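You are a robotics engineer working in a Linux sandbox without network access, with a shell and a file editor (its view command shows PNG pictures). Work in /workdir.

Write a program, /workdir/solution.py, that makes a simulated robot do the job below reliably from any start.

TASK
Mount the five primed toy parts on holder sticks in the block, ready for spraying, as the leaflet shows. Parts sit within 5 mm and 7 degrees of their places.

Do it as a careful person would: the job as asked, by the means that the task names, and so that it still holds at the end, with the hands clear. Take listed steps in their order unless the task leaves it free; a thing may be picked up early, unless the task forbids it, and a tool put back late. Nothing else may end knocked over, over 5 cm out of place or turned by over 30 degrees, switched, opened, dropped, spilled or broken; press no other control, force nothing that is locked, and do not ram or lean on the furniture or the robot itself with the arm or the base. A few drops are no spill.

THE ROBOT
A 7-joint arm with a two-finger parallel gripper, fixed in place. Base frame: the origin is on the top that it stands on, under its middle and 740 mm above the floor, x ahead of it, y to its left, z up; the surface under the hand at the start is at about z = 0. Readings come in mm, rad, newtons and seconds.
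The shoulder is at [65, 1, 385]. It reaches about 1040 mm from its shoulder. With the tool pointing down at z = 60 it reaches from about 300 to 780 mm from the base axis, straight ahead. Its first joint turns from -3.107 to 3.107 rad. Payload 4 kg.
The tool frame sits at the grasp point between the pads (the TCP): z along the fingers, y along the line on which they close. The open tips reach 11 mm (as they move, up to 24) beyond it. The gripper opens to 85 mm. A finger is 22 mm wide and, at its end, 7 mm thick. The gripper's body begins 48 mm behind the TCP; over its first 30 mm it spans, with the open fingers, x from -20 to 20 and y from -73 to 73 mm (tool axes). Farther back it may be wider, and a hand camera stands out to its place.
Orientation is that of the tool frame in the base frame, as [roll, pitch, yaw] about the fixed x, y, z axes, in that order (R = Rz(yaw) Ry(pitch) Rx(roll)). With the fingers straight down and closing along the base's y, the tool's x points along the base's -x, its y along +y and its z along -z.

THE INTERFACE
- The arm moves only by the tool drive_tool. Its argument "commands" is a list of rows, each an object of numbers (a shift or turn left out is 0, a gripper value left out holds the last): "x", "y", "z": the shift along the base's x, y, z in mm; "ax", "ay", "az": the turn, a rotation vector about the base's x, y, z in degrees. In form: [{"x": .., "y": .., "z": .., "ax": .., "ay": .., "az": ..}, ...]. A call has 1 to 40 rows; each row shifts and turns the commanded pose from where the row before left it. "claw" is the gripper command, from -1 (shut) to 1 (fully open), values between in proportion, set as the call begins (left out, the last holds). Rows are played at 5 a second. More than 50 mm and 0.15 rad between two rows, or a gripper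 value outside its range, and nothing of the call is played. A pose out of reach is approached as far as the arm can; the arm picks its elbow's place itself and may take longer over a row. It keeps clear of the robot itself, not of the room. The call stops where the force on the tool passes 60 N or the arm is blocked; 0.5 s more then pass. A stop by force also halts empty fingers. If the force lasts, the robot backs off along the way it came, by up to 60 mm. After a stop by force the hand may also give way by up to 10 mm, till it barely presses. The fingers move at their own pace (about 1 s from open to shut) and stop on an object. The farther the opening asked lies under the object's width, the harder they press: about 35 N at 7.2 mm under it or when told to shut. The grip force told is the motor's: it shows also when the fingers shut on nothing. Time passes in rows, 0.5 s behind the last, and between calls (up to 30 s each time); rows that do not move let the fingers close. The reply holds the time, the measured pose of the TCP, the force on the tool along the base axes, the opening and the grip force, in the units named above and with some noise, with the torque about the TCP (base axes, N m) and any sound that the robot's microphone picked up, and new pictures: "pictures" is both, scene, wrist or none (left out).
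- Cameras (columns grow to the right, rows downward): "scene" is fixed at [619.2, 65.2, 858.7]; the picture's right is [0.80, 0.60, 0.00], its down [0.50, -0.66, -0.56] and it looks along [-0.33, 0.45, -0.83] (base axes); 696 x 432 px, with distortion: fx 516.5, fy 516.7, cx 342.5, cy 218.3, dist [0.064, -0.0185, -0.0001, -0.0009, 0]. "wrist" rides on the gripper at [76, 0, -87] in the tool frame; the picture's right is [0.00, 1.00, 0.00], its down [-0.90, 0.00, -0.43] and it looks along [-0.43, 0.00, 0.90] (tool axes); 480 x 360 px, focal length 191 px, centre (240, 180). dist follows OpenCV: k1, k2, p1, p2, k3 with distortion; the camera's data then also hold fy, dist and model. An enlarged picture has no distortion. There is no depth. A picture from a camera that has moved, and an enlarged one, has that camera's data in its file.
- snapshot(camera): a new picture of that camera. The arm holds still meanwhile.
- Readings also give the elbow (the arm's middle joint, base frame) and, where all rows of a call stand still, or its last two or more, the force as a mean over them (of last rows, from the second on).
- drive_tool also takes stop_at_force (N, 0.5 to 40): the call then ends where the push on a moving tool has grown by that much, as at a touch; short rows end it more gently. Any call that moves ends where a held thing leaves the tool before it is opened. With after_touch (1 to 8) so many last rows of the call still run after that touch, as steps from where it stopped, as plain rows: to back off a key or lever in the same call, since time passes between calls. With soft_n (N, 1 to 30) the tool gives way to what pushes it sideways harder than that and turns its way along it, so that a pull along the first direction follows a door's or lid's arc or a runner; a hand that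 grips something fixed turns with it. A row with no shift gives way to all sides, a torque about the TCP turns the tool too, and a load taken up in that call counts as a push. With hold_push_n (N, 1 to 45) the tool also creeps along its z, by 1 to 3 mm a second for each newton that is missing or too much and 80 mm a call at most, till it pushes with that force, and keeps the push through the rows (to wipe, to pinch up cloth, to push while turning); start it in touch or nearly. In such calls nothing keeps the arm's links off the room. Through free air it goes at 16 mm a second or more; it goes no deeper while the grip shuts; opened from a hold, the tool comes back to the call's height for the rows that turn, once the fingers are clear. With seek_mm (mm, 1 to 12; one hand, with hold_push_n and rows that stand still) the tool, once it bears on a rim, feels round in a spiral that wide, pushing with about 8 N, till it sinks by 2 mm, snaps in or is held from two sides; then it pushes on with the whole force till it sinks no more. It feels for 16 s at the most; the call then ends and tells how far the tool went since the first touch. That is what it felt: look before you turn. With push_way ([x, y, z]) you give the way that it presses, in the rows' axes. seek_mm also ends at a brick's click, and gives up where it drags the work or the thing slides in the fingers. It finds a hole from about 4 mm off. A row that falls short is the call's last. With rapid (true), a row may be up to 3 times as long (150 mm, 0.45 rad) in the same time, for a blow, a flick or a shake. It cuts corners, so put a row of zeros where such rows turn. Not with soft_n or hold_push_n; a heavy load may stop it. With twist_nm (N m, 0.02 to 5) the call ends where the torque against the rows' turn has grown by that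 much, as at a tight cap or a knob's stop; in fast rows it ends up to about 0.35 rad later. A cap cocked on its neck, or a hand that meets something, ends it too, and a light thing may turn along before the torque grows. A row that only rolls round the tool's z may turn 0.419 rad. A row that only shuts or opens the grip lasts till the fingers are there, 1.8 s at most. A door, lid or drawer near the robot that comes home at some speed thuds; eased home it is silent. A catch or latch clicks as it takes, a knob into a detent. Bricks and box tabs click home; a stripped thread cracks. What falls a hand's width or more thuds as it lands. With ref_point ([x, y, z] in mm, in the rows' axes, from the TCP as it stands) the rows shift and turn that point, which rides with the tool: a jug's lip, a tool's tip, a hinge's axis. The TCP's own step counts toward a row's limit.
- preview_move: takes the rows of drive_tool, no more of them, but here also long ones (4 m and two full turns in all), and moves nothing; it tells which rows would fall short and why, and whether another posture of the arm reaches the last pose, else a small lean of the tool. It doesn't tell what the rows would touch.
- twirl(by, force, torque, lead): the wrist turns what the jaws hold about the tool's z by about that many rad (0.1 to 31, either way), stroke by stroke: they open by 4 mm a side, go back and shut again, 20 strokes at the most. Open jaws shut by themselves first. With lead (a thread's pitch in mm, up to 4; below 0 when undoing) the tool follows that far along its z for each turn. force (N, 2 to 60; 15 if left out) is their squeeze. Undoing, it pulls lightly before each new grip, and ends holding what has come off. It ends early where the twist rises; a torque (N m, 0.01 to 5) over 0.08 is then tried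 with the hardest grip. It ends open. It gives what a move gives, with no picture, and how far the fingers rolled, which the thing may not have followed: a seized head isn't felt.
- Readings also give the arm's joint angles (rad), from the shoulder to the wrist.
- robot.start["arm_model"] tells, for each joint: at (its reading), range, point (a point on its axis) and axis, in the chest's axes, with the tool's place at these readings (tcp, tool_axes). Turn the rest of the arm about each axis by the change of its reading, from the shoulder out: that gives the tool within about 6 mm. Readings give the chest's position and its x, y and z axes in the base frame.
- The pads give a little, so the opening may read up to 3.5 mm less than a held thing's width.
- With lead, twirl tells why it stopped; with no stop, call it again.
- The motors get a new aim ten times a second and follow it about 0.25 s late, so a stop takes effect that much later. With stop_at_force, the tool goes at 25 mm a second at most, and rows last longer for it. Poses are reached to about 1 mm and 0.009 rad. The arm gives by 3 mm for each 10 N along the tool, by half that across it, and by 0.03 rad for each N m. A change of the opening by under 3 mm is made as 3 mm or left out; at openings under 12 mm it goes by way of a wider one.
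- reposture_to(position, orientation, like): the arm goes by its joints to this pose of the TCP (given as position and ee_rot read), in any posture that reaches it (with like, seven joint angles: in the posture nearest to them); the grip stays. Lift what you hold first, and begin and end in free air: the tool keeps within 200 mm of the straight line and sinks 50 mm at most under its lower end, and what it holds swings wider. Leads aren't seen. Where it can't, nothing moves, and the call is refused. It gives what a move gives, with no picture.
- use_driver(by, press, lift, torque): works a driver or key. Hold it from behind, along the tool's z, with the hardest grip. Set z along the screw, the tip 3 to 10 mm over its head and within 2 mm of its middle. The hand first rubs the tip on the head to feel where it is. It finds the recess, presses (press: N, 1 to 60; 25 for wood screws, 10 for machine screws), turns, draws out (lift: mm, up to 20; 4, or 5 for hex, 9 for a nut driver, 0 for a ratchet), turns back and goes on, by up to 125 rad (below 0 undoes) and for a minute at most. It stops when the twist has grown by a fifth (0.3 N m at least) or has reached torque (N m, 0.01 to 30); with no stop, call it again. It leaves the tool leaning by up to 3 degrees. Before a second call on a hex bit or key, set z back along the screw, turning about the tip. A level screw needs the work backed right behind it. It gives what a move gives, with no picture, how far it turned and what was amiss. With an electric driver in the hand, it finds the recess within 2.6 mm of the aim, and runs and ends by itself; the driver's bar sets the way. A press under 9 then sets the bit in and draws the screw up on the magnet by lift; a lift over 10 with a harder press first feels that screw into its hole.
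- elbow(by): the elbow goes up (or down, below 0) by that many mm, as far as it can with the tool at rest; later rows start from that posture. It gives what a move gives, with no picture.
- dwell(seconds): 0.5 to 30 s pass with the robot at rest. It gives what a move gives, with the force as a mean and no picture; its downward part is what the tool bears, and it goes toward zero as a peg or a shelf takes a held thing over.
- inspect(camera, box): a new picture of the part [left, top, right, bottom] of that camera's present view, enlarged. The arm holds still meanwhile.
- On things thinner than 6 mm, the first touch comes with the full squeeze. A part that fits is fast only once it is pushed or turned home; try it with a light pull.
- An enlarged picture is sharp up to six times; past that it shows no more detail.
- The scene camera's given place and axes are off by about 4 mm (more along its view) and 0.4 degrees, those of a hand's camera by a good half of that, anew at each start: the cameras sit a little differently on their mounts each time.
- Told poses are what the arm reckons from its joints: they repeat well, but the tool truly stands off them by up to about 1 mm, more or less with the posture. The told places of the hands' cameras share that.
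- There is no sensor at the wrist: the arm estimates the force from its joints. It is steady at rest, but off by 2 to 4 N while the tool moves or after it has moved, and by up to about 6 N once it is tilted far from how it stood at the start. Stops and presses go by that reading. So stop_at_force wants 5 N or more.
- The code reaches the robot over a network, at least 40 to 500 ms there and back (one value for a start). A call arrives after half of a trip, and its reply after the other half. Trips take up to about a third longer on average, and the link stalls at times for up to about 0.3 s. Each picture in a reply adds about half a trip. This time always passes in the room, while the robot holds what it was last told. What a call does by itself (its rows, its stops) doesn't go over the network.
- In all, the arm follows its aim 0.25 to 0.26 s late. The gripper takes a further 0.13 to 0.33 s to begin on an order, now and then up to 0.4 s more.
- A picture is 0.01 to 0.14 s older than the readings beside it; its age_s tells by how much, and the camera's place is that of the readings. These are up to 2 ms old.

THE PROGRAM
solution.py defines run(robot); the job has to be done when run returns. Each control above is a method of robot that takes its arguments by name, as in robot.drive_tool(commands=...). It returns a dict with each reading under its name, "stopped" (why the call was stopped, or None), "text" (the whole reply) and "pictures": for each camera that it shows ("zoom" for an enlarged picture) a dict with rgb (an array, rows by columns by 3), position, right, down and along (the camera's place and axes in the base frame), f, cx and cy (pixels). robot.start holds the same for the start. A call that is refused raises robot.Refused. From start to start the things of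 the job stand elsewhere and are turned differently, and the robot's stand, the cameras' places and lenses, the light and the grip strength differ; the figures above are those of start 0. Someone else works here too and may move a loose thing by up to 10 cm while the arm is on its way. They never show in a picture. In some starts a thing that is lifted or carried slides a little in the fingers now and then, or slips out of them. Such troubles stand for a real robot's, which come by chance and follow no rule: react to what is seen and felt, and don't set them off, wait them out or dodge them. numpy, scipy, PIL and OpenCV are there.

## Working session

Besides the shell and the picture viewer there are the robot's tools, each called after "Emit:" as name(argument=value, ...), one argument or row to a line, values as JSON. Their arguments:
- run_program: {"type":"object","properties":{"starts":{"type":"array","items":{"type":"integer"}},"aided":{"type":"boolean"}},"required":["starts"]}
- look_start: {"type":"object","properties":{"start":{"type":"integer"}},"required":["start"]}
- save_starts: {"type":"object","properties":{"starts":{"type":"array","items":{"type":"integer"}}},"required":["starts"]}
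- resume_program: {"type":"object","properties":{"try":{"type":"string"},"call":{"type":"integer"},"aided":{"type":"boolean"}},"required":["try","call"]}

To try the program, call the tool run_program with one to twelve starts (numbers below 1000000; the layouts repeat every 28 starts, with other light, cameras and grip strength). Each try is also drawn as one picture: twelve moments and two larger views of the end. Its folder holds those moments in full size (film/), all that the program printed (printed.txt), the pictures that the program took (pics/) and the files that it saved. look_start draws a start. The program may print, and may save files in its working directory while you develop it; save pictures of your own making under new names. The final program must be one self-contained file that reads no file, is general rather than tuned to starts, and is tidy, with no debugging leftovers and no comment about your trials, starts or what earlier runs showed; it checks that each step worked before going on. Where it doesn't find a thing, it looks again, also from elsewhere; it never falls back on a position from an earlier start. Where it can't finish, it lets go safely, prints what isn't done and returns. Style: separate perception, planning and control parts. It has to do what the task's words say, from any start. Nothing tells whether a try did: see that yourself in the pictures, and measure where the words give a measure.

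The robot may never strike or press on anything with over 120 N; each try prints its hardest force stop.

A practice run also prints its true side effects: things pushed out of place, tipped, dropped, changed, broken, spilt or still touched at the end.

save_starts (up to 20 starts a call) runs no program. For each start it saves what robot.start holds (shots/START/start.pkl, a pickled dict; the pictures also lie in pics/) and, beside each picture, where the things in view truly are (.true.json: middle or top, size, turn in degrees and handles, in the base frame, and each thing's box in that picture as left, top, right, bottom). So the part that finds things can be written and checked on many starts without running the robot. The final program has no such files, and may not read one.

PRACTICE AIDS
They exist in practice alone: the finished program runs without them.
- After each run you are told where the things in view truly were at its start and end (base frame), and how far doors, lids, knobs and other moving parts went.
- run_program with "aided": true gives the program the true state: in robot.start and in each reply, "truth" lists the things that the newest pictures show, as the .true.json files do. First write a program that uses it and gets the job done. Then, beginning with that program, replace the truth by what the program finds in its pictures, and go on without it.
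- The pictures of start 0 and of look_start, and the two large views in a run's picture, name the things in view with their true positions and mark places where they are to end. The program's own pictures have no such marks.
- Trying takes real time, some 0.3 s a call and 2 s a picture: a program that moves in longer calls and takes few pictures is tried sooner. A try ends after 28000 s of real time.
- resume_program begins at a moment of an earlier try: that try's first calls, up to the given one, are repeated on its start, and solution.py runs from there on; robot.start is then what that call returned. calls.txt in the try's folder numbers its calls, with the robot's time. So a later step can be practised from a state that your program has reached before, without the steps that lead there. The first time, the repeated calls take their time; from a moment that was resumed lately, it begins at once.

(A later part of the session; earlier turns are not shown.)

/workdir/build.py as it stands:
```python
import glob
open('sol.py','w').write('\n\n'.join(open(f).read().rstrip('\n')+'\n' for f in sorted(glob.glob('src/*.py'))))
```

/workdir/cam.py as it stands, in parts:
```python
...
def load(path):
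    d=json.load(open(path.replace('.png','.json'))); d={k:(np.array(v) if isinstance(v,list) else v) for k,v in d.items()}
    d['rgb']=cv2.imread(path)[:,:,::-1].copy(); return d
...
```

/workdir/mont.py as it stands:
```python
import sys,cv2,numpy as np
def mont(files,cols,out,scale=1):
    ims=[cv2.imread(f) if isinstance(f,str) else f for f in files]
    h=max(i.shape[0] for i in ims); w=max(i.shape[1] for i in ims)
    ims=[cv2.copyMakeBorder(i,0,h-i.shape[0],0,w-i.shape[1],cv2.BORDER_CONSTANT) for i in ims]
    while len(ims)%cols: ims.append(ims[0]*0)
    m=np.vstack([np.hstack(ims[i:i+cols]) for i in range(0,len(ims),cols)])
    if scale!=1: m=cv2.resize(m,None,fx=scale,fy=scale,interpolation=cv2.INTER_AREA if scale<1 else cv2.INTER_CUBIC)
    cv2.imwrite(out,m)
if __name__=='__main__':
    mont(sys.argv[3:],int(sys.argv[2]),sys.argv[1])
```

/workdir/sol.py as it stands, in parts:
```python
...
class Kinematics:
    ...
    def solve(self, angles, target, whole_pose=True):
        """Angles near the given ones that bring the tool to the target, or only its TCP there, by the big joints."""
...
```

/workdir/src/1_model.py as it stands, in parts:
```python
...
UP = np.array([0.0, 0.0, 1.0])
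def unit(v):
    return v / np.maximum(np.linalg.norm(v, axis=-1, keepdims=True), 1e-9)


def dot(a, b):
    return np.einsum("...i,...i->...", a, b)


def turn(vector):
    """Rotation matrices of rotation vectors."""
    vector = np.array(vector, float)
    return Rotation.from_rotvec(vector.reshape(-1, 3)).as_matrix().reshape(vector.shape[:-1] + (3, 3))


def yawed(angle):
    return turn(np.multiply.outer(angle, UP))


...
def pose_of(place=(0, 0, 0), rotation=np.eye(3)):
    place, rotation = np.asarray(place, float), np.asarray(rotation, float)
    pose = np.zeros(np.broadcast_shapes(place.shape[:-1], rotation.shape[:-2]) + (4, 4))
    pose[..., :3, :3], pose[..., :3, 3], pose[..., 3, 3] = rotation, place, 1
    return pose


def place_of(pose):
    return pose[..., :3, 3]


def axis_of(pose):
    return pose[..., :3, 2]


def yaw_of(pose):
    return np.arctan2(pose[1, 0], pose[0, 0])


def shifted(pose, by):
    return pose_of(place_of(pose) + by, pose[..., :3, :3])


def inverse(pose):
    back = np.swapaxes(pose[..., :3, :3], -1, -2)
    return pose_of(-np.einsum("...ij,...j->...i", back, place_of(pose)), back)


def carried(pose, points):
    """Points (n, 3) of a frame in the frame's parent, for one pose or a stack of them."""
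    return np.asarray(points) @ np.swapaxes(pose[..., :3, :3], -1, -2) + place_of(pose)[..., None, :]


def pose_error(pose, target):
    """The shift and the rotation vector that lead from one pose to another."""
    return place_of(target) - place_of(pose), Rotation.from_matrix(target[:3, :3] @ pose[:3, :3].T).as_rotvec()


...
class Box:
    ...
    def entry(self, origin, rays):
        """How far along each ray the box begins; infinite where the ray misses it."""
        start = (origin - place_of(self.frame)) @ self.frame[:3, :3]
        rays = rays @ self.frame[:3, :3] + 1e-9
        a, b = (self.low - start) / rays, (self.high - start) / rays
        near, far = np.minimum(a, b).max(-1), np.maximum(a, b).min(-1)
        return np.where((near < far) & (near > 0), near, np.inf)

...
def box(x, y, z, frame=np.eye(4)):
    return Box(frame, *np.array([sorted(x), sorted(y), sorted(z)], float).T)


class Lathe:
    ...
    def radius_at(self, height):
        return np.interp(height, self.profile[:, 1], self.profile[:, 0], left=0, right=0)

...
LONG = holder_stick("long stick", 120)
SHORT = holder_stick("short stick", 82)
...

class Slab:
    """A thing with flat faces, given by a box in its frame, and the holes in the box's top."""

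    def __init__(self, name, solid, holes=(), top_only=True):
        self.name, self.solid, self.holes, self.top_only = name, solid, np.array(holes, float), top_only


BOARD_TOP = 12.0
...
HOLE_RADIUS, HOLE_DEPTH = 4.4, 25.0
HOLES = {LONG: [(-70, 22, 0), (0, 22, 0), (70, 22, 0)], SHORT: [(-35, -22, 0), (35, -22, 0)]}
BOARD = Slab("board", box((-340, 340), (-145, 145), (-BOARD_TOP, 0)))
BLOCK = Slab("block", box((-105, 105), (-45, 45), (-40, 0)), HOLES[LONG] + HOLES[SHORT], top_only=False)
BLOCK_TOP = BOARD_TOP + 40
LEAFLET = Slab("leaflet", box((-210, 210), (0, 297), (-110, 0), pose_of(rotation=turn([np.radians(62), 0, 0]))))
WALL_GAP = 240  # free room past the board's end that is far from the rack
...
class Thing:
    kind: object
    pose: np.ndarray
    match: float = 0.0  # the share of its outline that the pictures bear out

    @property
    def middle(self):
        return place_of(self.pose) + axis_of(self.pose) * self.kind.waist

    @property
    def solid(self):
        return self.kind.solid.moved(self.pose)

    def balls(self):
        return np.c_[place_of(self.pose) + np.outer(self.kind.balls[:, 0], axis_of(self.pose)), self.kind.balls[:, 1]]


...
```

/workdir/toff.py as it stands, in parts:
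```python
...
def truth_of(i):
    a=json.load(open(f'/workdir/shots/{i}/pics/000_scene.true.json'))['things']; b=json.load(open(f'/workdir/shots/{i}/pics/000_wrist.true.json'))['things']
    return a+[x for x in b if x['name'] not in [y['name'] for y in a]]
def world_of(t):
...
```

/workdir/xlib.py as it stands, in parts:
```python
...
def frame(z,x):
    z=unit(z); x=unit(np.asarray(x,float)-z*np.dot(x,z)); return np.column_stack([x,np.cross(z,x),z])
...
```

View /workdir/my/m1.png

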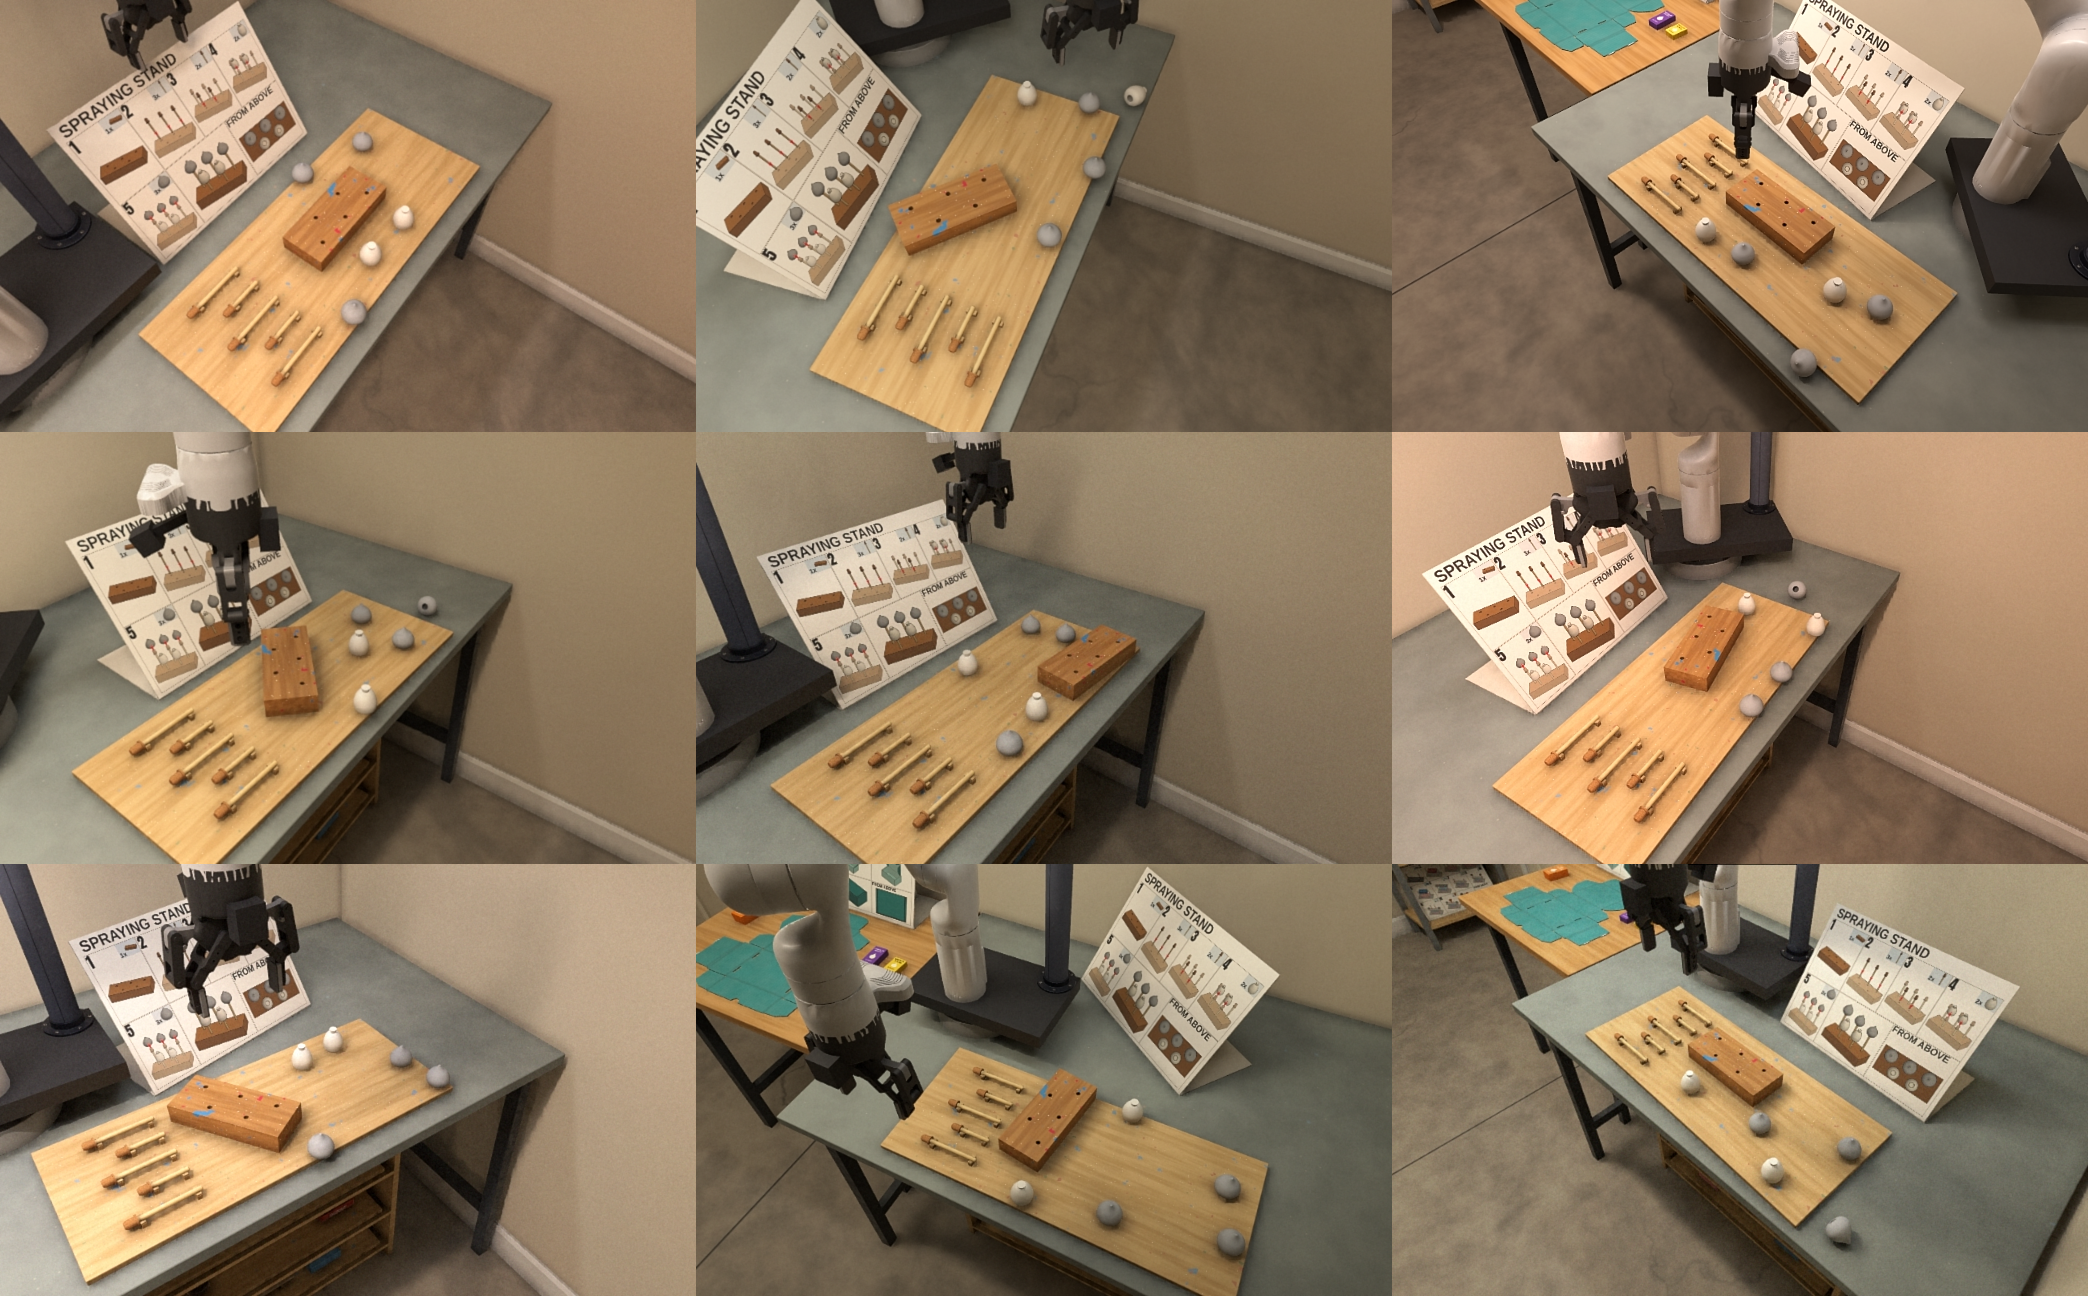

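```bash
cd /workdir && python3 -c "
import pickle
s=pickle.load(open('shots/16/start.pkl','rb'))
for k,p in s['pictures'].items(): print(k,{a:(b if a!='rgb' else (b.shape,b.dtype)) for a,b in p.items()})
print([k for k in s])
"; cat runs/012_start16/pics/018_zoom.json; echo; cat runs/012_start16/pics/019_zoom.json; echo; grep -n inspect runs/012_start16/calls.txt | head -5; python3 mont.py my/m2.png 3 runs/012_start16/pics/006_zoom.png runs/012_start16/pics/018_zoom.png runs/012_start16/pics/019_zoom.png runs/013_start16/pics/039_zoom.png runs/013_start16/pics/047_zoom.png runs/013_start16/pics/048_zoom.png
```

```text
scene {'position': array([815.7, -72.1, 719.5]), 'right': array([0.8251, 0.565 , 0.    ]), 'down': array([ 0.3803, -0.5553, -0.7396]), 'along': array([-0.4179,  0.6102, -0.6731]), 'f': 484.1, 'cx': 342.5, 'cy': 218.3, 'fy': 484.2, 'dist': array([ 0.064 , -0.0185, -0.0001, -0.0009,  0.    ]), 'model': 'radial', 'age_s': 0.034, 'rgb': ((432, 696, 3), dtype('uint8'))}
wrist {'position': array([341.3, 263.4, 381.1]), 'right': array([-0.0016,  1.    , -0.0017]), 'down': array([0.9026, 0.0022, 0.4304]), 'along': array([ 4.304e-01, -9.000e-04, -9.026e-01]), 'f': 191.0, 'cx': 240.0, 'cy': 180.0, 'age_s': 0.023, 'rgb': ((360, 480, 3), dtype('uint8'))}
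['stopped', 'text', 'time_s', 'position', 'ee_rot', 'force', 'ft_torque', 'opening', 'grasp_force', 'joint angles', 'elbow', 'chest position', 'chest axes', 'pictures', 'arm_model']
{"position": [209.4, 476.4, 147.6], "right": [0.3427, 0.9394, 0.0002], "down": [0.3104, -0.1134, 0.9438], "along": [0.8867, -0.3233, -0.3304], "f": 300.2, "cx": 237.6, "cy": 158.8, "age_s": 0.03}
{"position": [815.7, -72.1, 719.5], "right": [0.8251, 0.565, 0.0], "down": [0.3803, -0.5553, -0.7396], "along": [-0.4179, 0.6102, -0.6731], "f": 2489.5, "cx": 657.3, "cy": 259.5, "age_s": 0.038}
5:5 13.0 s inspect
13:13 28.0 s inspect
14:14 28.6 s inspect
15:15 29.1 s inspect
19:19 35.0 s inspect
```

View /workdir/my/m2.png

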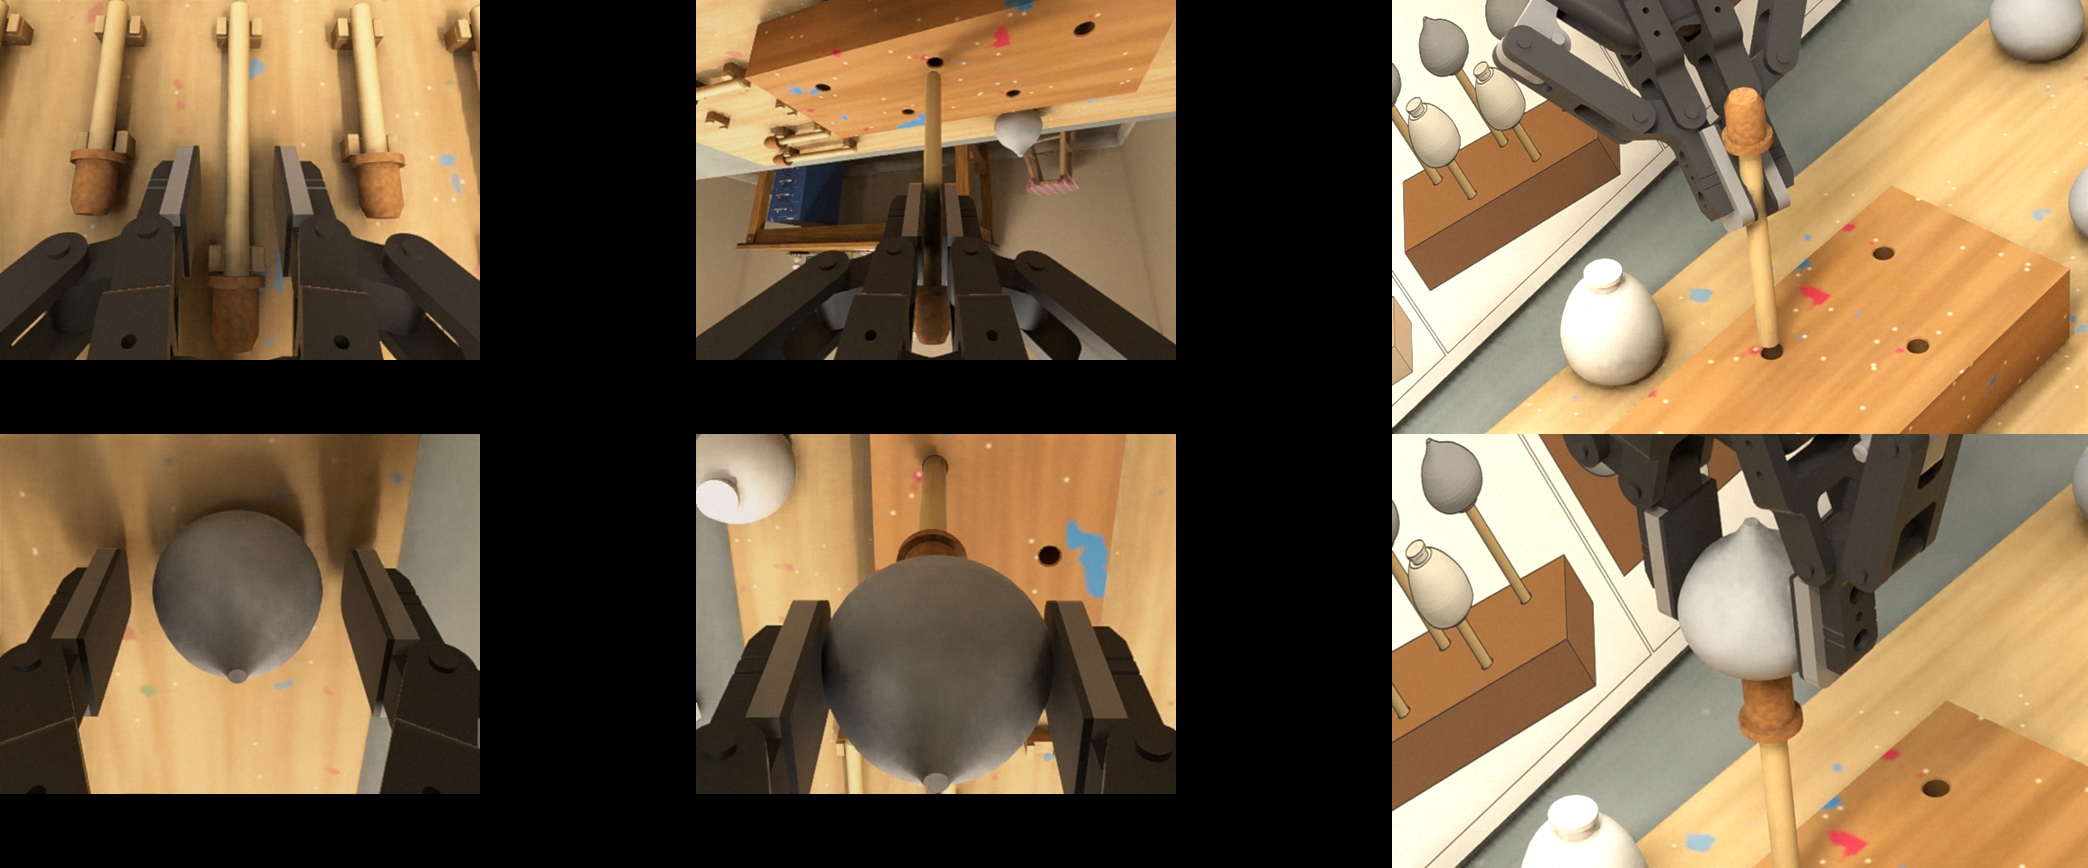

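```bash
cd /workdir && cat > src/2_perception.py <<'EOF'
# ======================================================================================================================
# Perception
# ======================================================================================================================

@dataclass(eq=False)
class Camera:
    name: str
    pose: np.ndarray = field(default_factory=lambda: np.eye(4))  # its true pose in the frame of the told one


class Lens:
    """A camera's projection at one moment, and the solids that may hide things from it."""

    def __init__(self, picture, camera, blinds=()):
        self.camera, self.blinds = camera, list(blinds)
        self.told = pose_of(picture["position"], np.array([picture[k] for k in ("right", "down", "along")]).T)
        self.focal = np.array([picture["f"], picture.get("fy", picture["f"])])
        self.centre = np.array([picture["cx"], picture["cy"]]) - 0.5
        self.bend = picture.get("dist", (0, 0))[:2]
        self.size = np.array(picture["rgb"].shape[1::-1])

    @property
    def pose(self):
        return self.told @ self.camera.pose

    @property
    def eye(self):
        return place_of(self.pose)

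    def project(self, points):
        local = (points - self.eye) @ self.pose[:3, :3]
        flat = np.clip(local[..., :2] / np.maximum(local[..., 2:], 1), -2, 2)
        square = np.minimum(dot(flat, flat), 1)[..., None]
        return flat * (1 + square * (self.bend[0] + square * self.bend[1])) * self.focal + self.centre

    def pixel_size(self, points):
        return np.maximum((points - self.eye) @ axis_of(self.pose), 1) / self.focal[0]

    def frames(self, pixels):
        return ((pixels > 2) & (pixels < self.size - 3)).all(-1)

    def sees(self, points, balls=()):
        """Whether points are in the picture, and hidden neither by the blinds nor by the balls."""
        rays, distance = unit(points - self.eye), np.linalg.norm(points - self.eye, axis=-1)
        seen = self.frames(self.project(points))
        for blind in self.blinds:
            seen &= blind.entry(self.eye, rays) > distance - 1
        if len(balls):
            offsets = balls[:, :3] - self.eye
            along = rays @ offsets.T
            seen &= ~((dot(offsets, offsets) - along ** 2 < balls[:, 3] ** 2) & (along < distance[..., None])).any(-1)
        return seen


class View(Lens):
    """A picture, as brightness and two hues whose steps don't depend on the exposure."""
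    OPPONENTS = np.array([[0.2, 0.3, 0.1], [1.5, -1.5, 0], [0.5, 0.5, -1]], np.float32).T

    def __init__(self, picture, camera, blinds=()):
        super().__init__(picture, camera, blinds)
        self.colour = np.log(picture["rgb"].astype(np.float32) + 25) @ self.OPPONENTS
        self.smooth = cv2.GaussianBlur(self.colour, (0, 0), 0.8)
        self.edge_maps = {}

    @staticmethod
    def sample(image, pixels):
        flat = pixels.reshape(-1, 2).astype(np.float32)
        rows = np.resize(flat, (len(flat) // 1024 + 1, 1024, 2))
        values = cv2.remap(image, rows, None, cv2.INTER_LINEAR, borderMode=cv2.BORDER_REPLICATE)
        return values.reshape(-1, image.shape[2])[:len(flat)].reshape(pixels.shape[:-1] + image.shape[2:])

    def colour_at(self, points):
        return self.sample(self.smooth, self.project(points))

    def edge_map(self, blur):
        """The edges' directions as doubled angles, spread by about that many pixels; faint edges count less."""
        step = int(np.clip(np.round(2 * np.log2(blur)), 0, 8))
        if step not in self.edge_maps:
            blur = 2 ** (step / 2)
            smooth = cv2.GaussianBlur(self.colour, (0, 0), 0.7 + 0.2 * blur)
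            gx, gy = (cv2.Sobel(smooth, -1, *order, scale=1 / 8) for order in ((1, 0), (0, 1)))
            tensor = np.dstack([dot(gx, gx) - dot(gy, gy), 2 * dot(gx, gy), dot(gx, gx) + dot(gy, gy)])
            tensor = cv2.GaussianBlur(tensor, (0, 0), blur)
            self.edge_maps[step] = tensor[..., :2] / (tensor[..., 2:] + 4e-4 / blur)
        return self.edge_maps[step]

    def agreement(self, points, tangents, slack):
        """From -1 to 1: whether the picture has an edge of that direction within some mm of each point."""
        pixels = self.project(points)
        normals = np.cross(points - self.eye, tangents) @ self.pose[:3, :2]
        x, y = np.moveaxis(unit(normals), -1, 0)
        edges = self.sample(self.edge_map(slack / np.median(self.pixel_size(points.reshape(-1, 3)[::17]))), pixels)
        return (edges[..., 0] * (x * x - y * y) + edges[..., 1] * 2 * x * y) * self.frames(pixels)

    def edge_offsets(self, points, tangents, normals, reach):
        """How far along its normal the likeliest edge lies from each point, and how clear that edge is (0 to 1)."""
        pixel = self.pixel_size(points)[:, None]
        reach = np.maximum(reach, 2.0 * pixel)
        steps = np.linspace(-1, 1, 2 * int(min(np.median(reach / pixel), 30) * 1.5) + 5) * (reach + pixel)
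        lines = points[:, None] + normals[:, None] * steps[..., None]
        colours = np.mean([self.colour_at(lines + (tangents * pixel * side)[:, None]) for side in (-1.2, 0, 1.2)], 0)
        pitch = steps[:, 1:2] - steps[:, :1]
        slope = np.linalg.norm(np.gradient(colours, axis=1), axis=-1) * pixel / pitch
        before, here, after = slope[:, :-2], slope[:, 1:-1], slope[:, 2:]
        peaks = np.where((here >= before) & (here > after), here, 0)
        best = np.arange(len(points)), (np.sqrt(peaks) * np.exp(-(steps[:, 1:-1] / reach) ** 2)).argmax(1)
        between = 0.5 * (after - before)[best] / np.maximum((2 * here - before - after)[best], 1e-9)
        return steps[:, 1:-1][best] + np.clip(between, -1, 1) * pitch[:, 0], peaks[best] ** 2 / (peaks[best] ** 2 + 6e-4)


def circle(radius, centre, count):
    """Points and tangents of a level circle."""
    angle = np.arange(count) * 2 * np.pi / count
    spokes = np.c_[np.cos(angle), np.sin(angle), 0 * angle]
    return spokes * radius + centre, np.cross(UP, spokes)


@lru_cache(maxsize=None)
def lathe_surface(kind):
    """A net of points and normals over a turned thing. Sharp corners get a fan of normals."""
    corners = np.vstack([[0, 0], kind.profile, [0, kind.length]])
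    sides = np.diff(corners, axis=0)
    slopes = np.arctan2(-sides[:, 0], sides[:, 1])
    bends = np.r_[0, np.diff(slopes), 0]
    rounded = np.where(abs(bends) < np.radians(25), bends / 2, 0)
    rows = []
    for i, side in enumerate(sides):
        begin, end = slopes[i] - rounded[i], slopes[i] + rounded[i + 1]
        rows += [[*corners[i] + side * t, begin + (end - begin) * t]
                 for t in np.linspace(0, 1, int(np.linalg.norm(side) / 3) + 2)]
    radius, height, slope = np.array(rows).T[:, :, None, None]
    spokes = circle(1, 0, 24)[0]
    return radius * spokes + height * UP, np.cos(slope) * spokes + np.sin(slope) * UP


def lathe_outline(kind, eye):
    """Points and tangents of a turned thing's silhouette and marks, seen from a place in its frame."""
    points, normals = lathe_surface(kind)
    net = np.concatenate([points, normals, dot(normals, eye - points)[..., None]], -1)
    found = []
    for a, b in ((net[:-1], net[1:]), (net, np.roll(net, 1, 1))):
        turning = a[..., 6] * b[..., 6] < 0
        a, b = a[turning], b[turning]
        found.append(a + (b - a) * a[:, 6:] / (a[:, 6:] - b[:, 6:]))
    found = np.vstack(found)
    edges = [(found[:, :3], unit(np.cross(found[:, 3:6], found[:, :3] - eye)))]
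    edges += [circle(r, h * UP, 12) for r, h, way in kind.marks if way * unit(eye - h * UP)[2] > 0.25]
    points, tangents = map(np.vstack, zip(*edges))
    towards = points[:, None] + unit(eye - points)[:, None] * np.geomspace(1, kind.length, 24)[:, None]
    hidden = np.hypot(towards[..., 0], towards[..., 1]) < kind.radius_at(towards[..., 2]) - 0.4
    points, tangents = points[~hidden.any(1)], tangents[~hidden.any(1)]
    spaced = np.unique(np.round(unit(points - eye) * np.linalg.norm(eye) / 1.5), axis=0, return_index=True)[1]
    return points[spaced], tangents[spaced]


def slab_outline(kind, eye):
    """Points and tangents of a slab's edges and holes, seen from a place in its frame."""
    solid = kind.solid
    ends, eye = np.array([solid.low, solid.high]), carried(inverse(solid.frame), [eye])[0]
    facing = np.array([eye < ends[0], eye > ends[1]])
    edges = [circle(HOLE_RADIUS, hole, 10) for hole in kind.holes]
    for (along, a, b), i, j in product(((0, 1, 2), (1, 0, 2), (2, 0, 1)), (0, 1), (0, 1)):
        if (b == 2 and j == 1) if kind.top_only else (facing[i, a] or facing[j, b]) and (b, j) != (2, 0):
            count = int(np.sqrt(ends[1, along] - ends[0, along]))
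            points = np.zeros((count, 3))
            points[:, along] = np.linspace(*ends[:, along], 2 * count + 1)[1::2]
            points[:, a], points[:, b] = ends[i, a], ends[j, b]
            edges.append((points, np.tile(np.eye(3)[along], (count, 1))))
    points, tangents = map(np.vstack, zip(*edges))
    return carried(solid.frame, points), tangents @ solid.frame[:3, :3].T


def outline(kind, pose, lens):
    """Points and tangents of the edges that a thing in that pose shows to a camera."""
    trace = lathe_outline if isinstance(kind, Lathe) else slab_outline
    points, tangents = trace(kind, carried(inverse(pose), [lens.eye])[0])
    return carried(pose, points), tangents @ pose[:3, :3].T


def seen_outline(thing, lens, balls=()):
    """The part of a thing's outline that isn't hidden, and its share of the whole."""
    points, tangents = outline(thing.kind, thing.pose, lens)
    seen = lens.sees(points, balls)
    return points[seen], tangents[seen], seen.mean()


def match_of(thing, views, balls=(), slack=0.5):
    """How well the pictures bear out a thing's outline (up to 1), and how many whole views of it they add up to."""
    total = shown = 0.0
    for view in views:
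        points, tangents, share = seen_outline(thing, view, balls)
        if share:
            total, shown = total + share * view.agreement(points, tangents, slack).mean(), shown + share
    return total / max(shown, 0.3), shown


def sweep(kind, poses, shifts, views, slack, keep=1):
    """The best matches among all the poses, each shifted in all the ways."""
    total, shown = np.zeros((2, len(poses), len(shifts)))
    for view in views:
        seen = view.sees(place_of(poses)[:, None] + shifts + UP * 10)
        for i in np.flatnonzero(seen.any(1)):
            points, tangents = outline(kind, poses[i], view)
            total[i, seen[i]] += view.agreement(points + shifts[seen[i], None], tangents, slack).mean(1)
        shown += seen
    scores = total / np.maximum(shown, 1)
    best = np.unravel_index(np.argsort(-scores, axis=None)[:keep], scores.shape)
    return [Thing(kind, shifted(poses[i], shifts[j]), scores[i, j]) for i, j in zip(*best)]


def grid(reach, pitch, heights=(0,)):
    """Level shifts within a square."""
    x, y = (np.arange(-(r // pitch), r // pitch + 1) * pitch for r in np.broadcast_to(reach, 2))
    return np.array(list(product(x, y, heights)), float)


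@dataclass
class Play:
    """How far a fit may plausibly shift (mm) and turn (degrees) a thing or a camera, along and about given axes."""
    shift: tuple
    rotation: tuple
    axes: np.ndarray = field(default_factory=lambda: np.eye(3))

    @property
    def basis(self):
        return np.kron(np.eye(2), self.axes) * np.r_[self.shift, np.radians(self.rotation)]


ON_THE_LEVEL = Play((15, 15, 0), (0, 0, 10))
FIXED = Play((0, 0, 0), (0, 0, 0))


def fit(plays, views, reaches, balls=()):
    """Moves things and cameras, each within its play, till the things' outlines lie on the pictures' edges."""
    bodies = list(plays)
    things = [b for b in bodies if isinstance(b, Thing)]
    spent = np.zeros(6 * len(bodies))
    for reach in reaches:
        slopes, offsets, weights = [], [], []
        for view, thing in product(views, things):
            points, tangents, share = seen_outline(thing, view, balls)
            if not share:
                continue
            normals = unit(np.cross(points - view.eye, tangents))
            offset, clarity = view.edge_offsets(points, tangents, normals, reach)
            slope = np.zeros((len(points), len(bodies), 6))
            slope[:, bodies.index(thing)] = np.c_[normals, np.cross(points - thing.middle, normals)] @ plays[thing].basis
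            if view.camera in plays:
                twist = np.c_[normals, np.cross(points - view.eye, normals)] @ np.kron(np.eye(2), view.pose[:3, :3])
                slope[:, bodies.index(view.camera)] = -twist @ plays[view.camera].basis
            noise = np.hypot(0.25 + 0.25 * reach, 0.5 * view.pixel_size(points))
            slopes.append(slope.reshape(len(points), -1) / noise[:, None])
            offsets.append(offset / noise)
            weights.append(clarity * min(1, 30 / len(points)))
        if not slopes:
            break
        slopes, offsets, weights = map(np.concatenate, (slopes, offsets, weights))
        step = np.zeros_like(spent)
        for width in (4, 2, 1.2, 0.8):
            weighted = slopes.T * (weights / (1 + ((offsets - slopes @ step) / width) ** 2) ** 2)
            step = np.linalg.solve(weighted @ slopes + np.eye(len(step)), weighted @ offsets - spent)
        spent += step
        for body, move in zip(bodies, step.reshape(-1, 6)):
            shift, rotation = np.split(plays[body].basis @ move, 2)
            if isinstance(body, Camera):
                body.pose = body.pose @ pose_of(shift, turn(rotation))
            else:
                body.pose = pose_of(body.middle + shift, turn(rotation)) @ shifted(body.pose, -body.middle)
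    for thing in things:
        thing.match, thing.shown = match_of(thing, views, balls)


def best_fit(guesses, views, reaches, play=ON_THE_LEVEL, balls=()):
    for guess in guesses:
        fit({guess: play}, views, reaches, balls)
    return max(guesses, key=lambda thing: thing.match)
EOF
python3 - <<'EOF'
import re
p='/workdir/src/1_model.py'; s=open(p).read()
s=s.replace('''    match: float = 0.0  # the share of its outline that the pictures bear out
''','''    match: float = 0.0  # how well the pictures bear out its outline
    shown: float = 0.0  # how many whole views of it they add up to
''')
s=s.replace('''class Slab:
    """A thing with flat faces, given by a box in its frame, and the holes in the box's top."""
''','''class Slab:
    """A thing with flat faces, given by a box in its frame, and the holes in the box's top."""
    waist = 0.0
''')
open(p,'w').write(s)
EOF
cat > viz.py <<'EOF'
import cv2,numpy as np,json,pickle
import sol
from sol import *
from mont import mont
np.set_printoptions(precision=2,suppress=True,linewidth=170)
def pic(path):
    d=json.load(open(path.replace('.png','.json'))); d={k:(np.array(v) if isinstance(v,list) else v) for k,v in d.items()}
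    d['rgb']=cv2.imread(path)[:,:,::-1].copy(); return d
def draw(view,things,rgb=None,scale=1,balls=(),crop=None):
    if rgb is None: rgb=view.rgb
    im=cv2.resize(rgb[:,:,::-1],None,fx=scale,fy=scale,interpolation=cv2.INTER_CUBIC).copy()
    allp=[]
    for t in things:
        p,tg=outline(t.kind,t.pose,view); s=view.sees(p,balls); u=(view.project(p)+.5)*scale-.5
        allp.append(u)
        for x,ok in zip(u,s):
            if abs(x).max()<1e4: cv2.circle(im,tuple(int(round(v*8)) for v in x),8,(0,255,0) if ok else (0,0,255),-1,cv2.LINE_AA,3)
        x=u.min(0)
        if abs(x).max()<1e4: cv2.putText(im,f'{t.kind.name[:2]}{t.match:.2f}',(int(x[0]),int(x[1])-3),0,.4,(255,0,0),1)
    if crop is not None:
        u=np.vstack(allp); a=np.maximum(u.min(0)-crop,0).astype(int); b=(u.max(0)+crop).astype(int); im=im[a[1]:b[1],a[0]:b[0]]
    return im
_init=View.__init__
def _keep(self,picture,*a,**k):
    _init(self,picture,*a,**k); self.rgb=picture['rgb']
View.__init__=_keep
EOF
cat > t1.py <<'EOF'
from viz import *
from toff import truth_of,world_of
import time,sys
ims=[]
for i in map(int,sys.argv[1:]):
    s=pickle.load(open(f'shots/{i}/start.pkl','rb')); w=world_of(truth_of(i))
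    cam=Camera('scene'); v=View(s['pictures']['scene'],cam)
    t0=time.time()
    g=sweep(BOARD,pose_of(UP*BOARD_TOP,yawed(np.radians(np.arange(0,180,4)))),grid(900,25),[v],12,keep=8)
    sc=[round(x.match,2) for x in g]
    b=best_fit(g,[v],(25,15,8,4,2),Play((30,30,5),(1,1,10)))
    t1=time.time()
    g=sweep(BLOCK,pose_of(place_of(b.pose)+UP*40,yawed(np.radians(np.arange(0,360,8)))),grid((340,150),10)@b.pose[:3,:3].T,[v],5,keep=8)
    k=best_fit(g,[v],(12,8,4,2),Play((30,30,5),(1,1,10)))
    t2=time.time()
    print(i,f'{t1-t0:.1f} {t2-t1:.1f}','board',round(b.match,2),(place_of(b.pose)-place_of(w.board.pose)),'block',round(k.match,2),sorted([round(float(x.match),2) for x in g])[::-1][1:5],place_of(k.pose)-place_of(w.block.pose),round(np.degrees(pose_error(k.pose,w.block.pose)[1][2]),1))
    ims.append(draw(v,[b,k,w.leaflet]))
mont(ims[:4],2,'my/o.png')
EOF
python3 build.py && python3 t1.py 16 9 21 3
```

```text
16 1.1 1.4 board 0.87 [ 9.34 -4.53 -1.59] block 0.55 [0.41, 0.27, 0.26, 0.25] [10.01 -0.72 -3.86] 0.5
9 1.2 1.4 board 0.83 [ 10.12 -10.5    3.32] block 0.49 [0.49, 0.49, 0.38, 0.38] [ 6.69 -7.08  0.58] 0.1
21 1.6 1.4 board 0.83 [-7.49  4.06 -0.98] block 0.58 [0.58, 0.58, 0.58, 0.4] [-2.71  4.7  -0.7 ] -0.2
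3 1.0 1.4 board 0.82 [-1.34 -8.77  5.11] block 0.61 [0.61, 0.61, 0.41, 0.41] [ 0.88 -5.23  5.74] 0.5
```

View /workdir/my/o.png

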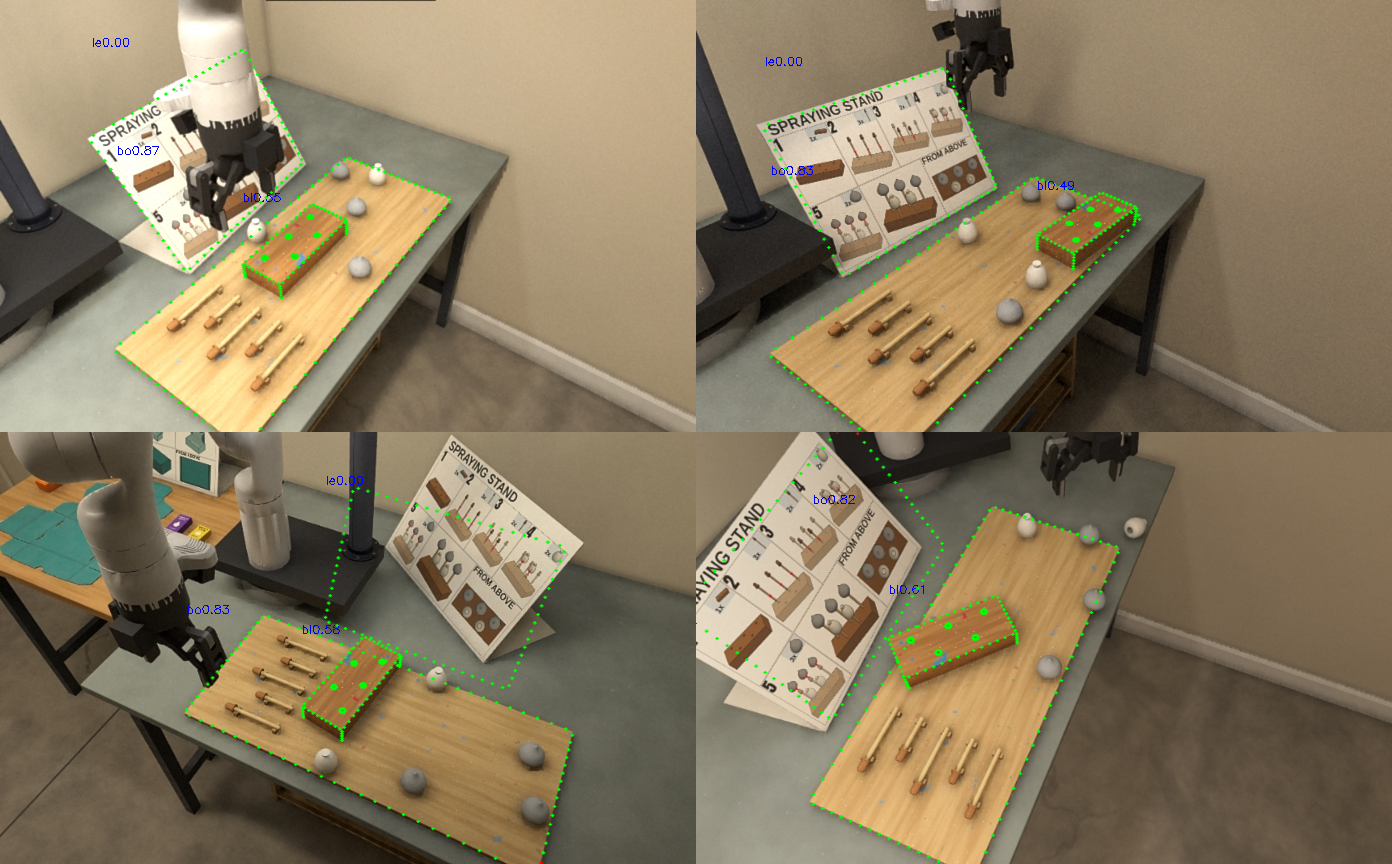

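```bash
cd /workdir && python3 - <<'EOF'
p='/workdir/src/2_perception.py'; s=open(p).read()
s=s.replace("if (b == 2 and j == 1) if kind.top_only else (facing[i, a] or facing[j, b]) and (b, j) != (2, 0):","if (b == 2 and j == 1) if kind.top_only else (facing[i, a] or facing[j, b]):")
s=s.replace("count = int(np.sqrt(ends[1, along] - ends[0, along]))","count = int((ends[1, along] - ends[0, along]) ** 0.7 / 3) + 1")
open(p,'w').write(s)
p='/workdir/src/1_model.py'; s=open(p).read()
s=s.replace("holes=(), top_only=True):","holes=(), top_only=False):").replace("HOLES[LONG] + HOLES[SHORT], top_only=False)","HOLES[LONG] + HOLES[SHORT])")
s=s.replace("""LEAFLET = Slab("leaflet", box((-210, 210), (0, 297), (-110, 0), pose_of(rotation=turn([np.radians(62), 0, 0]))))""","""LEAFLET = Slab("leaflet", box((-210, 210), (0, 297), (-110, 0), pose_of(rotation=turn([np.radians(62), 0, 0]))),
               top_only=True)""")
open(p,'w').write(s)
EOF
cat > t1.py <<'EOF'
from viz import *
from toff import truth_of,world_of
import time,sys
ims=[]
for i in map(int,sys.argv[1:]):
    s=pickle.load(open(f'shots/{i}/start.pkl','rb')); tr=truth_of(i); w=world_of(tr)
    cam=Camera('scene'); v=View(s['pictures']['scene'],cam)
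    t0=time.time()
    g=sweep(BOARD,pose_of(UP*BOARD_TOP,yawed(np.radians(np.arange(0,180,4)))),grid(900,25),[v],12,keep=6)
    b=best_fit(g,[v],(25,15,8,4,2),Play((30,30,5),(1,1,10)))
    t1=time.time()
    g=sweep(BLOCK,pose_of(place_of(b.pose)+UP*40,yawed(np.radians(np.arange(0,360,8)))),grid((340,150),10)@b.pose[:3,:3].T,[v],5,keep=8)
    k=best_fit(g,[v],(12,8,4,2),Play((30,30,5),(1,1,10)))
    alt=max([x.match for x in g if abs(pose_error(k.pose,x.pose)[1][2])>.3 or np.linalg.norm(k.middle-x.middle)>10]+[0])
    t2=time.time()
    rots=yawed(np.radians(np.arange(0,360,5))); rots=rots[rots[:,:,1]@unit(b.middle-v.eye)>0]
    g=sweep(LEAFLET,pose_of(place_of(b.pose)*[1,1,0],rots),grid(500,20),[v],10,keep=10)
    l=best_fit(g,[v],(25,15,8,4,2),Play((30,30,5),(1,1,10)))
    altl=max([x.match for x in g if abs(pose_error(l.pose,x.pose)[1][2])>.1 or np.linalg.norm(l.middle-x.middle)>20]+[0])
    t3=time.time()
    has=any('leaflet' in x['name'] for x in tr)
    print(i,f'{t1-t0:.1f} {t2-t1:.1f} {t3-t2:.1f} board {b.match:.2f}',(place_of(b.pose)-place_of(w.board.pose)).round(),f'block {k.match:.2f}/{alt:.2f}',(place_of(k.pose)-place_of(w.block.pose)).round(),round(np.degrees(pose_error(k.pose,w.block.pose)[1][2]),1),
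      f'leaf {l.match:.2f}/{altl:.2f}',(l.middle-w.leaflet.middle).round() if has else '-',carried(inverse(w.board.pose),[l.middle])[0].round(),round(np.degrees(yaw_of(inverse(w.board.pose)@l.pose))))
EOF
python3 build.py && python3 t1.py $(seq 0 27)
```

```text
0 1.6 1.8 0.9 board 0.91 [-5. -1. -1.] block 0.62/0.48 [-1.  1. -3.] -0.6 leaf 0.73/0.62 [-12.   1.   2.] [ -9. 229. -10.] -1
1 2.3 1.7 0.9 board 0.89 [-8.  5.  5.] block 0.55/0.48 [-4.  6.  5.] 0.8 leaf 0.65/0.62 - [184. 190.  -8.] -3
2 4.5 1.6 0.9 board 0.89 [-6. -3. -3.] block 0.59/0.49 [-3. -5. -5.] -0.9 leaf 0.91/0.80 - [115. 194.  -2.] 4
3 1.5 1.6 0.9 board 0.83 [-2. -9.  4.] block 0.65/0.47 [-0. -5.  5.] 0.6 leaf 0.69/0.00 - [-22. 233.  -6.] 5
4 1.9 1.6 0.8 board 0.91 [-2. 15. -3.] block 0.63/0.49 [-0. 16. -5.] 0.9 leaf 0.54/0.49 [ 401. -184.    7.] [-162. -190.   -5.] 0
5 1.5 1.7 0.8 board 0.90 [-10.   3.  -2.] block 0.64/0.49 [-6.  4. -3.] -0.3 leaf 0.67/0.63 [-9.  4. -1.] [ 96. 199. -13.] -6
6 1.9 1.7 1.0 board 0.87 [ 1. -0. -8.] block 0.65/0.51 [  4.   2. -10.] -0.5 leaf 0.63/0.53 [ 2.  3. -7.] [-82. 207. -19.] -9
7 2.0 1.6 0.8 board 0.87 [-4.  1.  5.] block 0.66/0.48 [-2.  2.  4.] -0.6 leaf 0.64/0.48 [-21.   4.   2.] [ 72. 227. -10.] 3
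8 1.6 1.6 0.8 board 0.90 [0. 5. 5.] block 0.57/0.23 [5. 0. 6.] -0.0 leaf 0.52/0.49 - [ 60. 188.  -7.] -1
9 1.9 1.6 0.7 board 0.86 [ 3. -5. -1.] block 0.55/0.46 [ 4. -3. -2.] 0.3 leaf 0.86/0.71 [ 12. -13.  10.] [ 35. 192.  -2.] -3
10 1.8 1.7 0.9 board 0.82 [-7. -7. -3.] block 0.55/0.44 [-3. -7. -3.] -0.2 leaf 0.83/0.64 [-13.  -2.   0.] [-21. 232. -12.] -1
11 2.9 1.5 0.9 board 0.91 [-3. -0. -3.] block 0.59/0.47 [-0.  1. -4.] 0.2 leaf 0.89/0.57 [5. 4. 9.] [100. 202.  -3.] 5
12 3.8 1.5 0.8 board 0.87 [2. 1. 2.] block 0.60/0.48 [4. 5. 0.] 0.1 leaf 0.64/0.53 [ 0. -3.  4.] [ 10. 223.  -8.] 0
13 1.5 1.6 0.8 board 0.93 [-3.  1. -2.] block 0.63/0.48 [-1.  3. -3.] 0.4 leaf 0.67/0.00 [-12.  12.   1.] [ 50. 228. -11.] -12
14 3.7 1.4 0.8 board 0.92 [-9.  2. -3.] block 0.66/0.52 [-8.  1. -4.] 0.3 leaf 0.94/0.79 [ 0.  8. 11.] [-17. 201.  -1.] -7
15 1.9 1.5 0.8 board 0.84 [-1.  1.  4.] block 0.66/0.53 [1. 3. 3.] -0.9 leaf 0.60/0.35 - [ 89. 228.  -9.] 12
16 1.7 1.5 0.7 board 0.89 [ 8. -3. -3.] block 0.61/0.49 [ 8.  1. -6.] 0.6 leaf 0.65/0.47 [ 8.  1. -3.] [ 56. 190. -15.] 5
17 1.6 1.4 0.8 board 0.92 [-7. -6. -4.] block 0.66/0.51 [-3. -4. -6.] -0.3 leaf 0.61/0.45 [-5. -5. -4.] [ 36. 213. -16.] 5
18 2.1 1.6 0.8 board 0.91 [-4. -1.  1.] block 0.69/0.49 [-1. -1. -0.] -0.7 leaf 0.74/0.00 [-12.  -5.   5.] [ 55. 228.  -7.] 0
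19 1.8 1.6 0.9 board 0.87 [ 6.  7. -2.] block 0.53/0.45 [10.  5. -2.] -0.3 leaf 0.72/0.42 [ 4. 16. -0.] [ 81. 212. -12.] 0
20 1.5 1.5 0.8 board 0.87 [-7.  0. -5.] block 0.58/0.44 [-2.  1. -7.] -0.0 leaf 0.81/0.52 [ 3. -3.  8.] [-20. 199.  -4.] 3
21 2.8 1.5 0.8 board 0.87 [-8.  4. -1.] block 0.64/0.49 [-4.  4. -2.] -0.1 leaf 0.79/0.00 - [-21. 386. -12.] -36
22 3.2 1.6 0.9 board 0.88 [-8.  4. -2.] block 0.60/0.49 [-4.  2. -4.] 0.7 leaf 0.71/0.00 [-16.   2.   0.] [105. 240. -12.] -3
23 1.8 1.6 0.8 board 0.93 [-4. -2. -6.] block 0.67/0.52 [-1. -2. -8.] -0.2 leaf 0.89/0.00 [ -0. -13.   6.] [ 85. 189.  -6.] -1
24 1.2 1.6 0.8 board 0.72 [-1. -2.  0.] block 0.61/0.47 [ 2.  1. -1.] -0.2 leaf 0.78/0.00 - [ 39. 238.  -9.] -13
25 1.7 1.7 0.9 board 0.83 [-6. -6. -2.] block 0.59/0.49 [-3. -2. -5.] 0.6 leaf 0.69/0.51 [  5. -11.  12.] [-69. 215.  -0.] -1
26 3.7 1.6 1.0 board 0.91 [ -2. -10.   0.] block 0.59/0.49 [ -1. -11.  -1.] -0.1 leaf 0.75/0.00 - [142. 246. -11.] -1
27 1.6 1.7 0.8 board 0.91 [-2.  6.  3.] block 0.68/0.55 [-0.  4.  3.] -0.1 leaf 0.76/0.00 [-7. 19.  6.] [-54. 243.  -6.] -5
```

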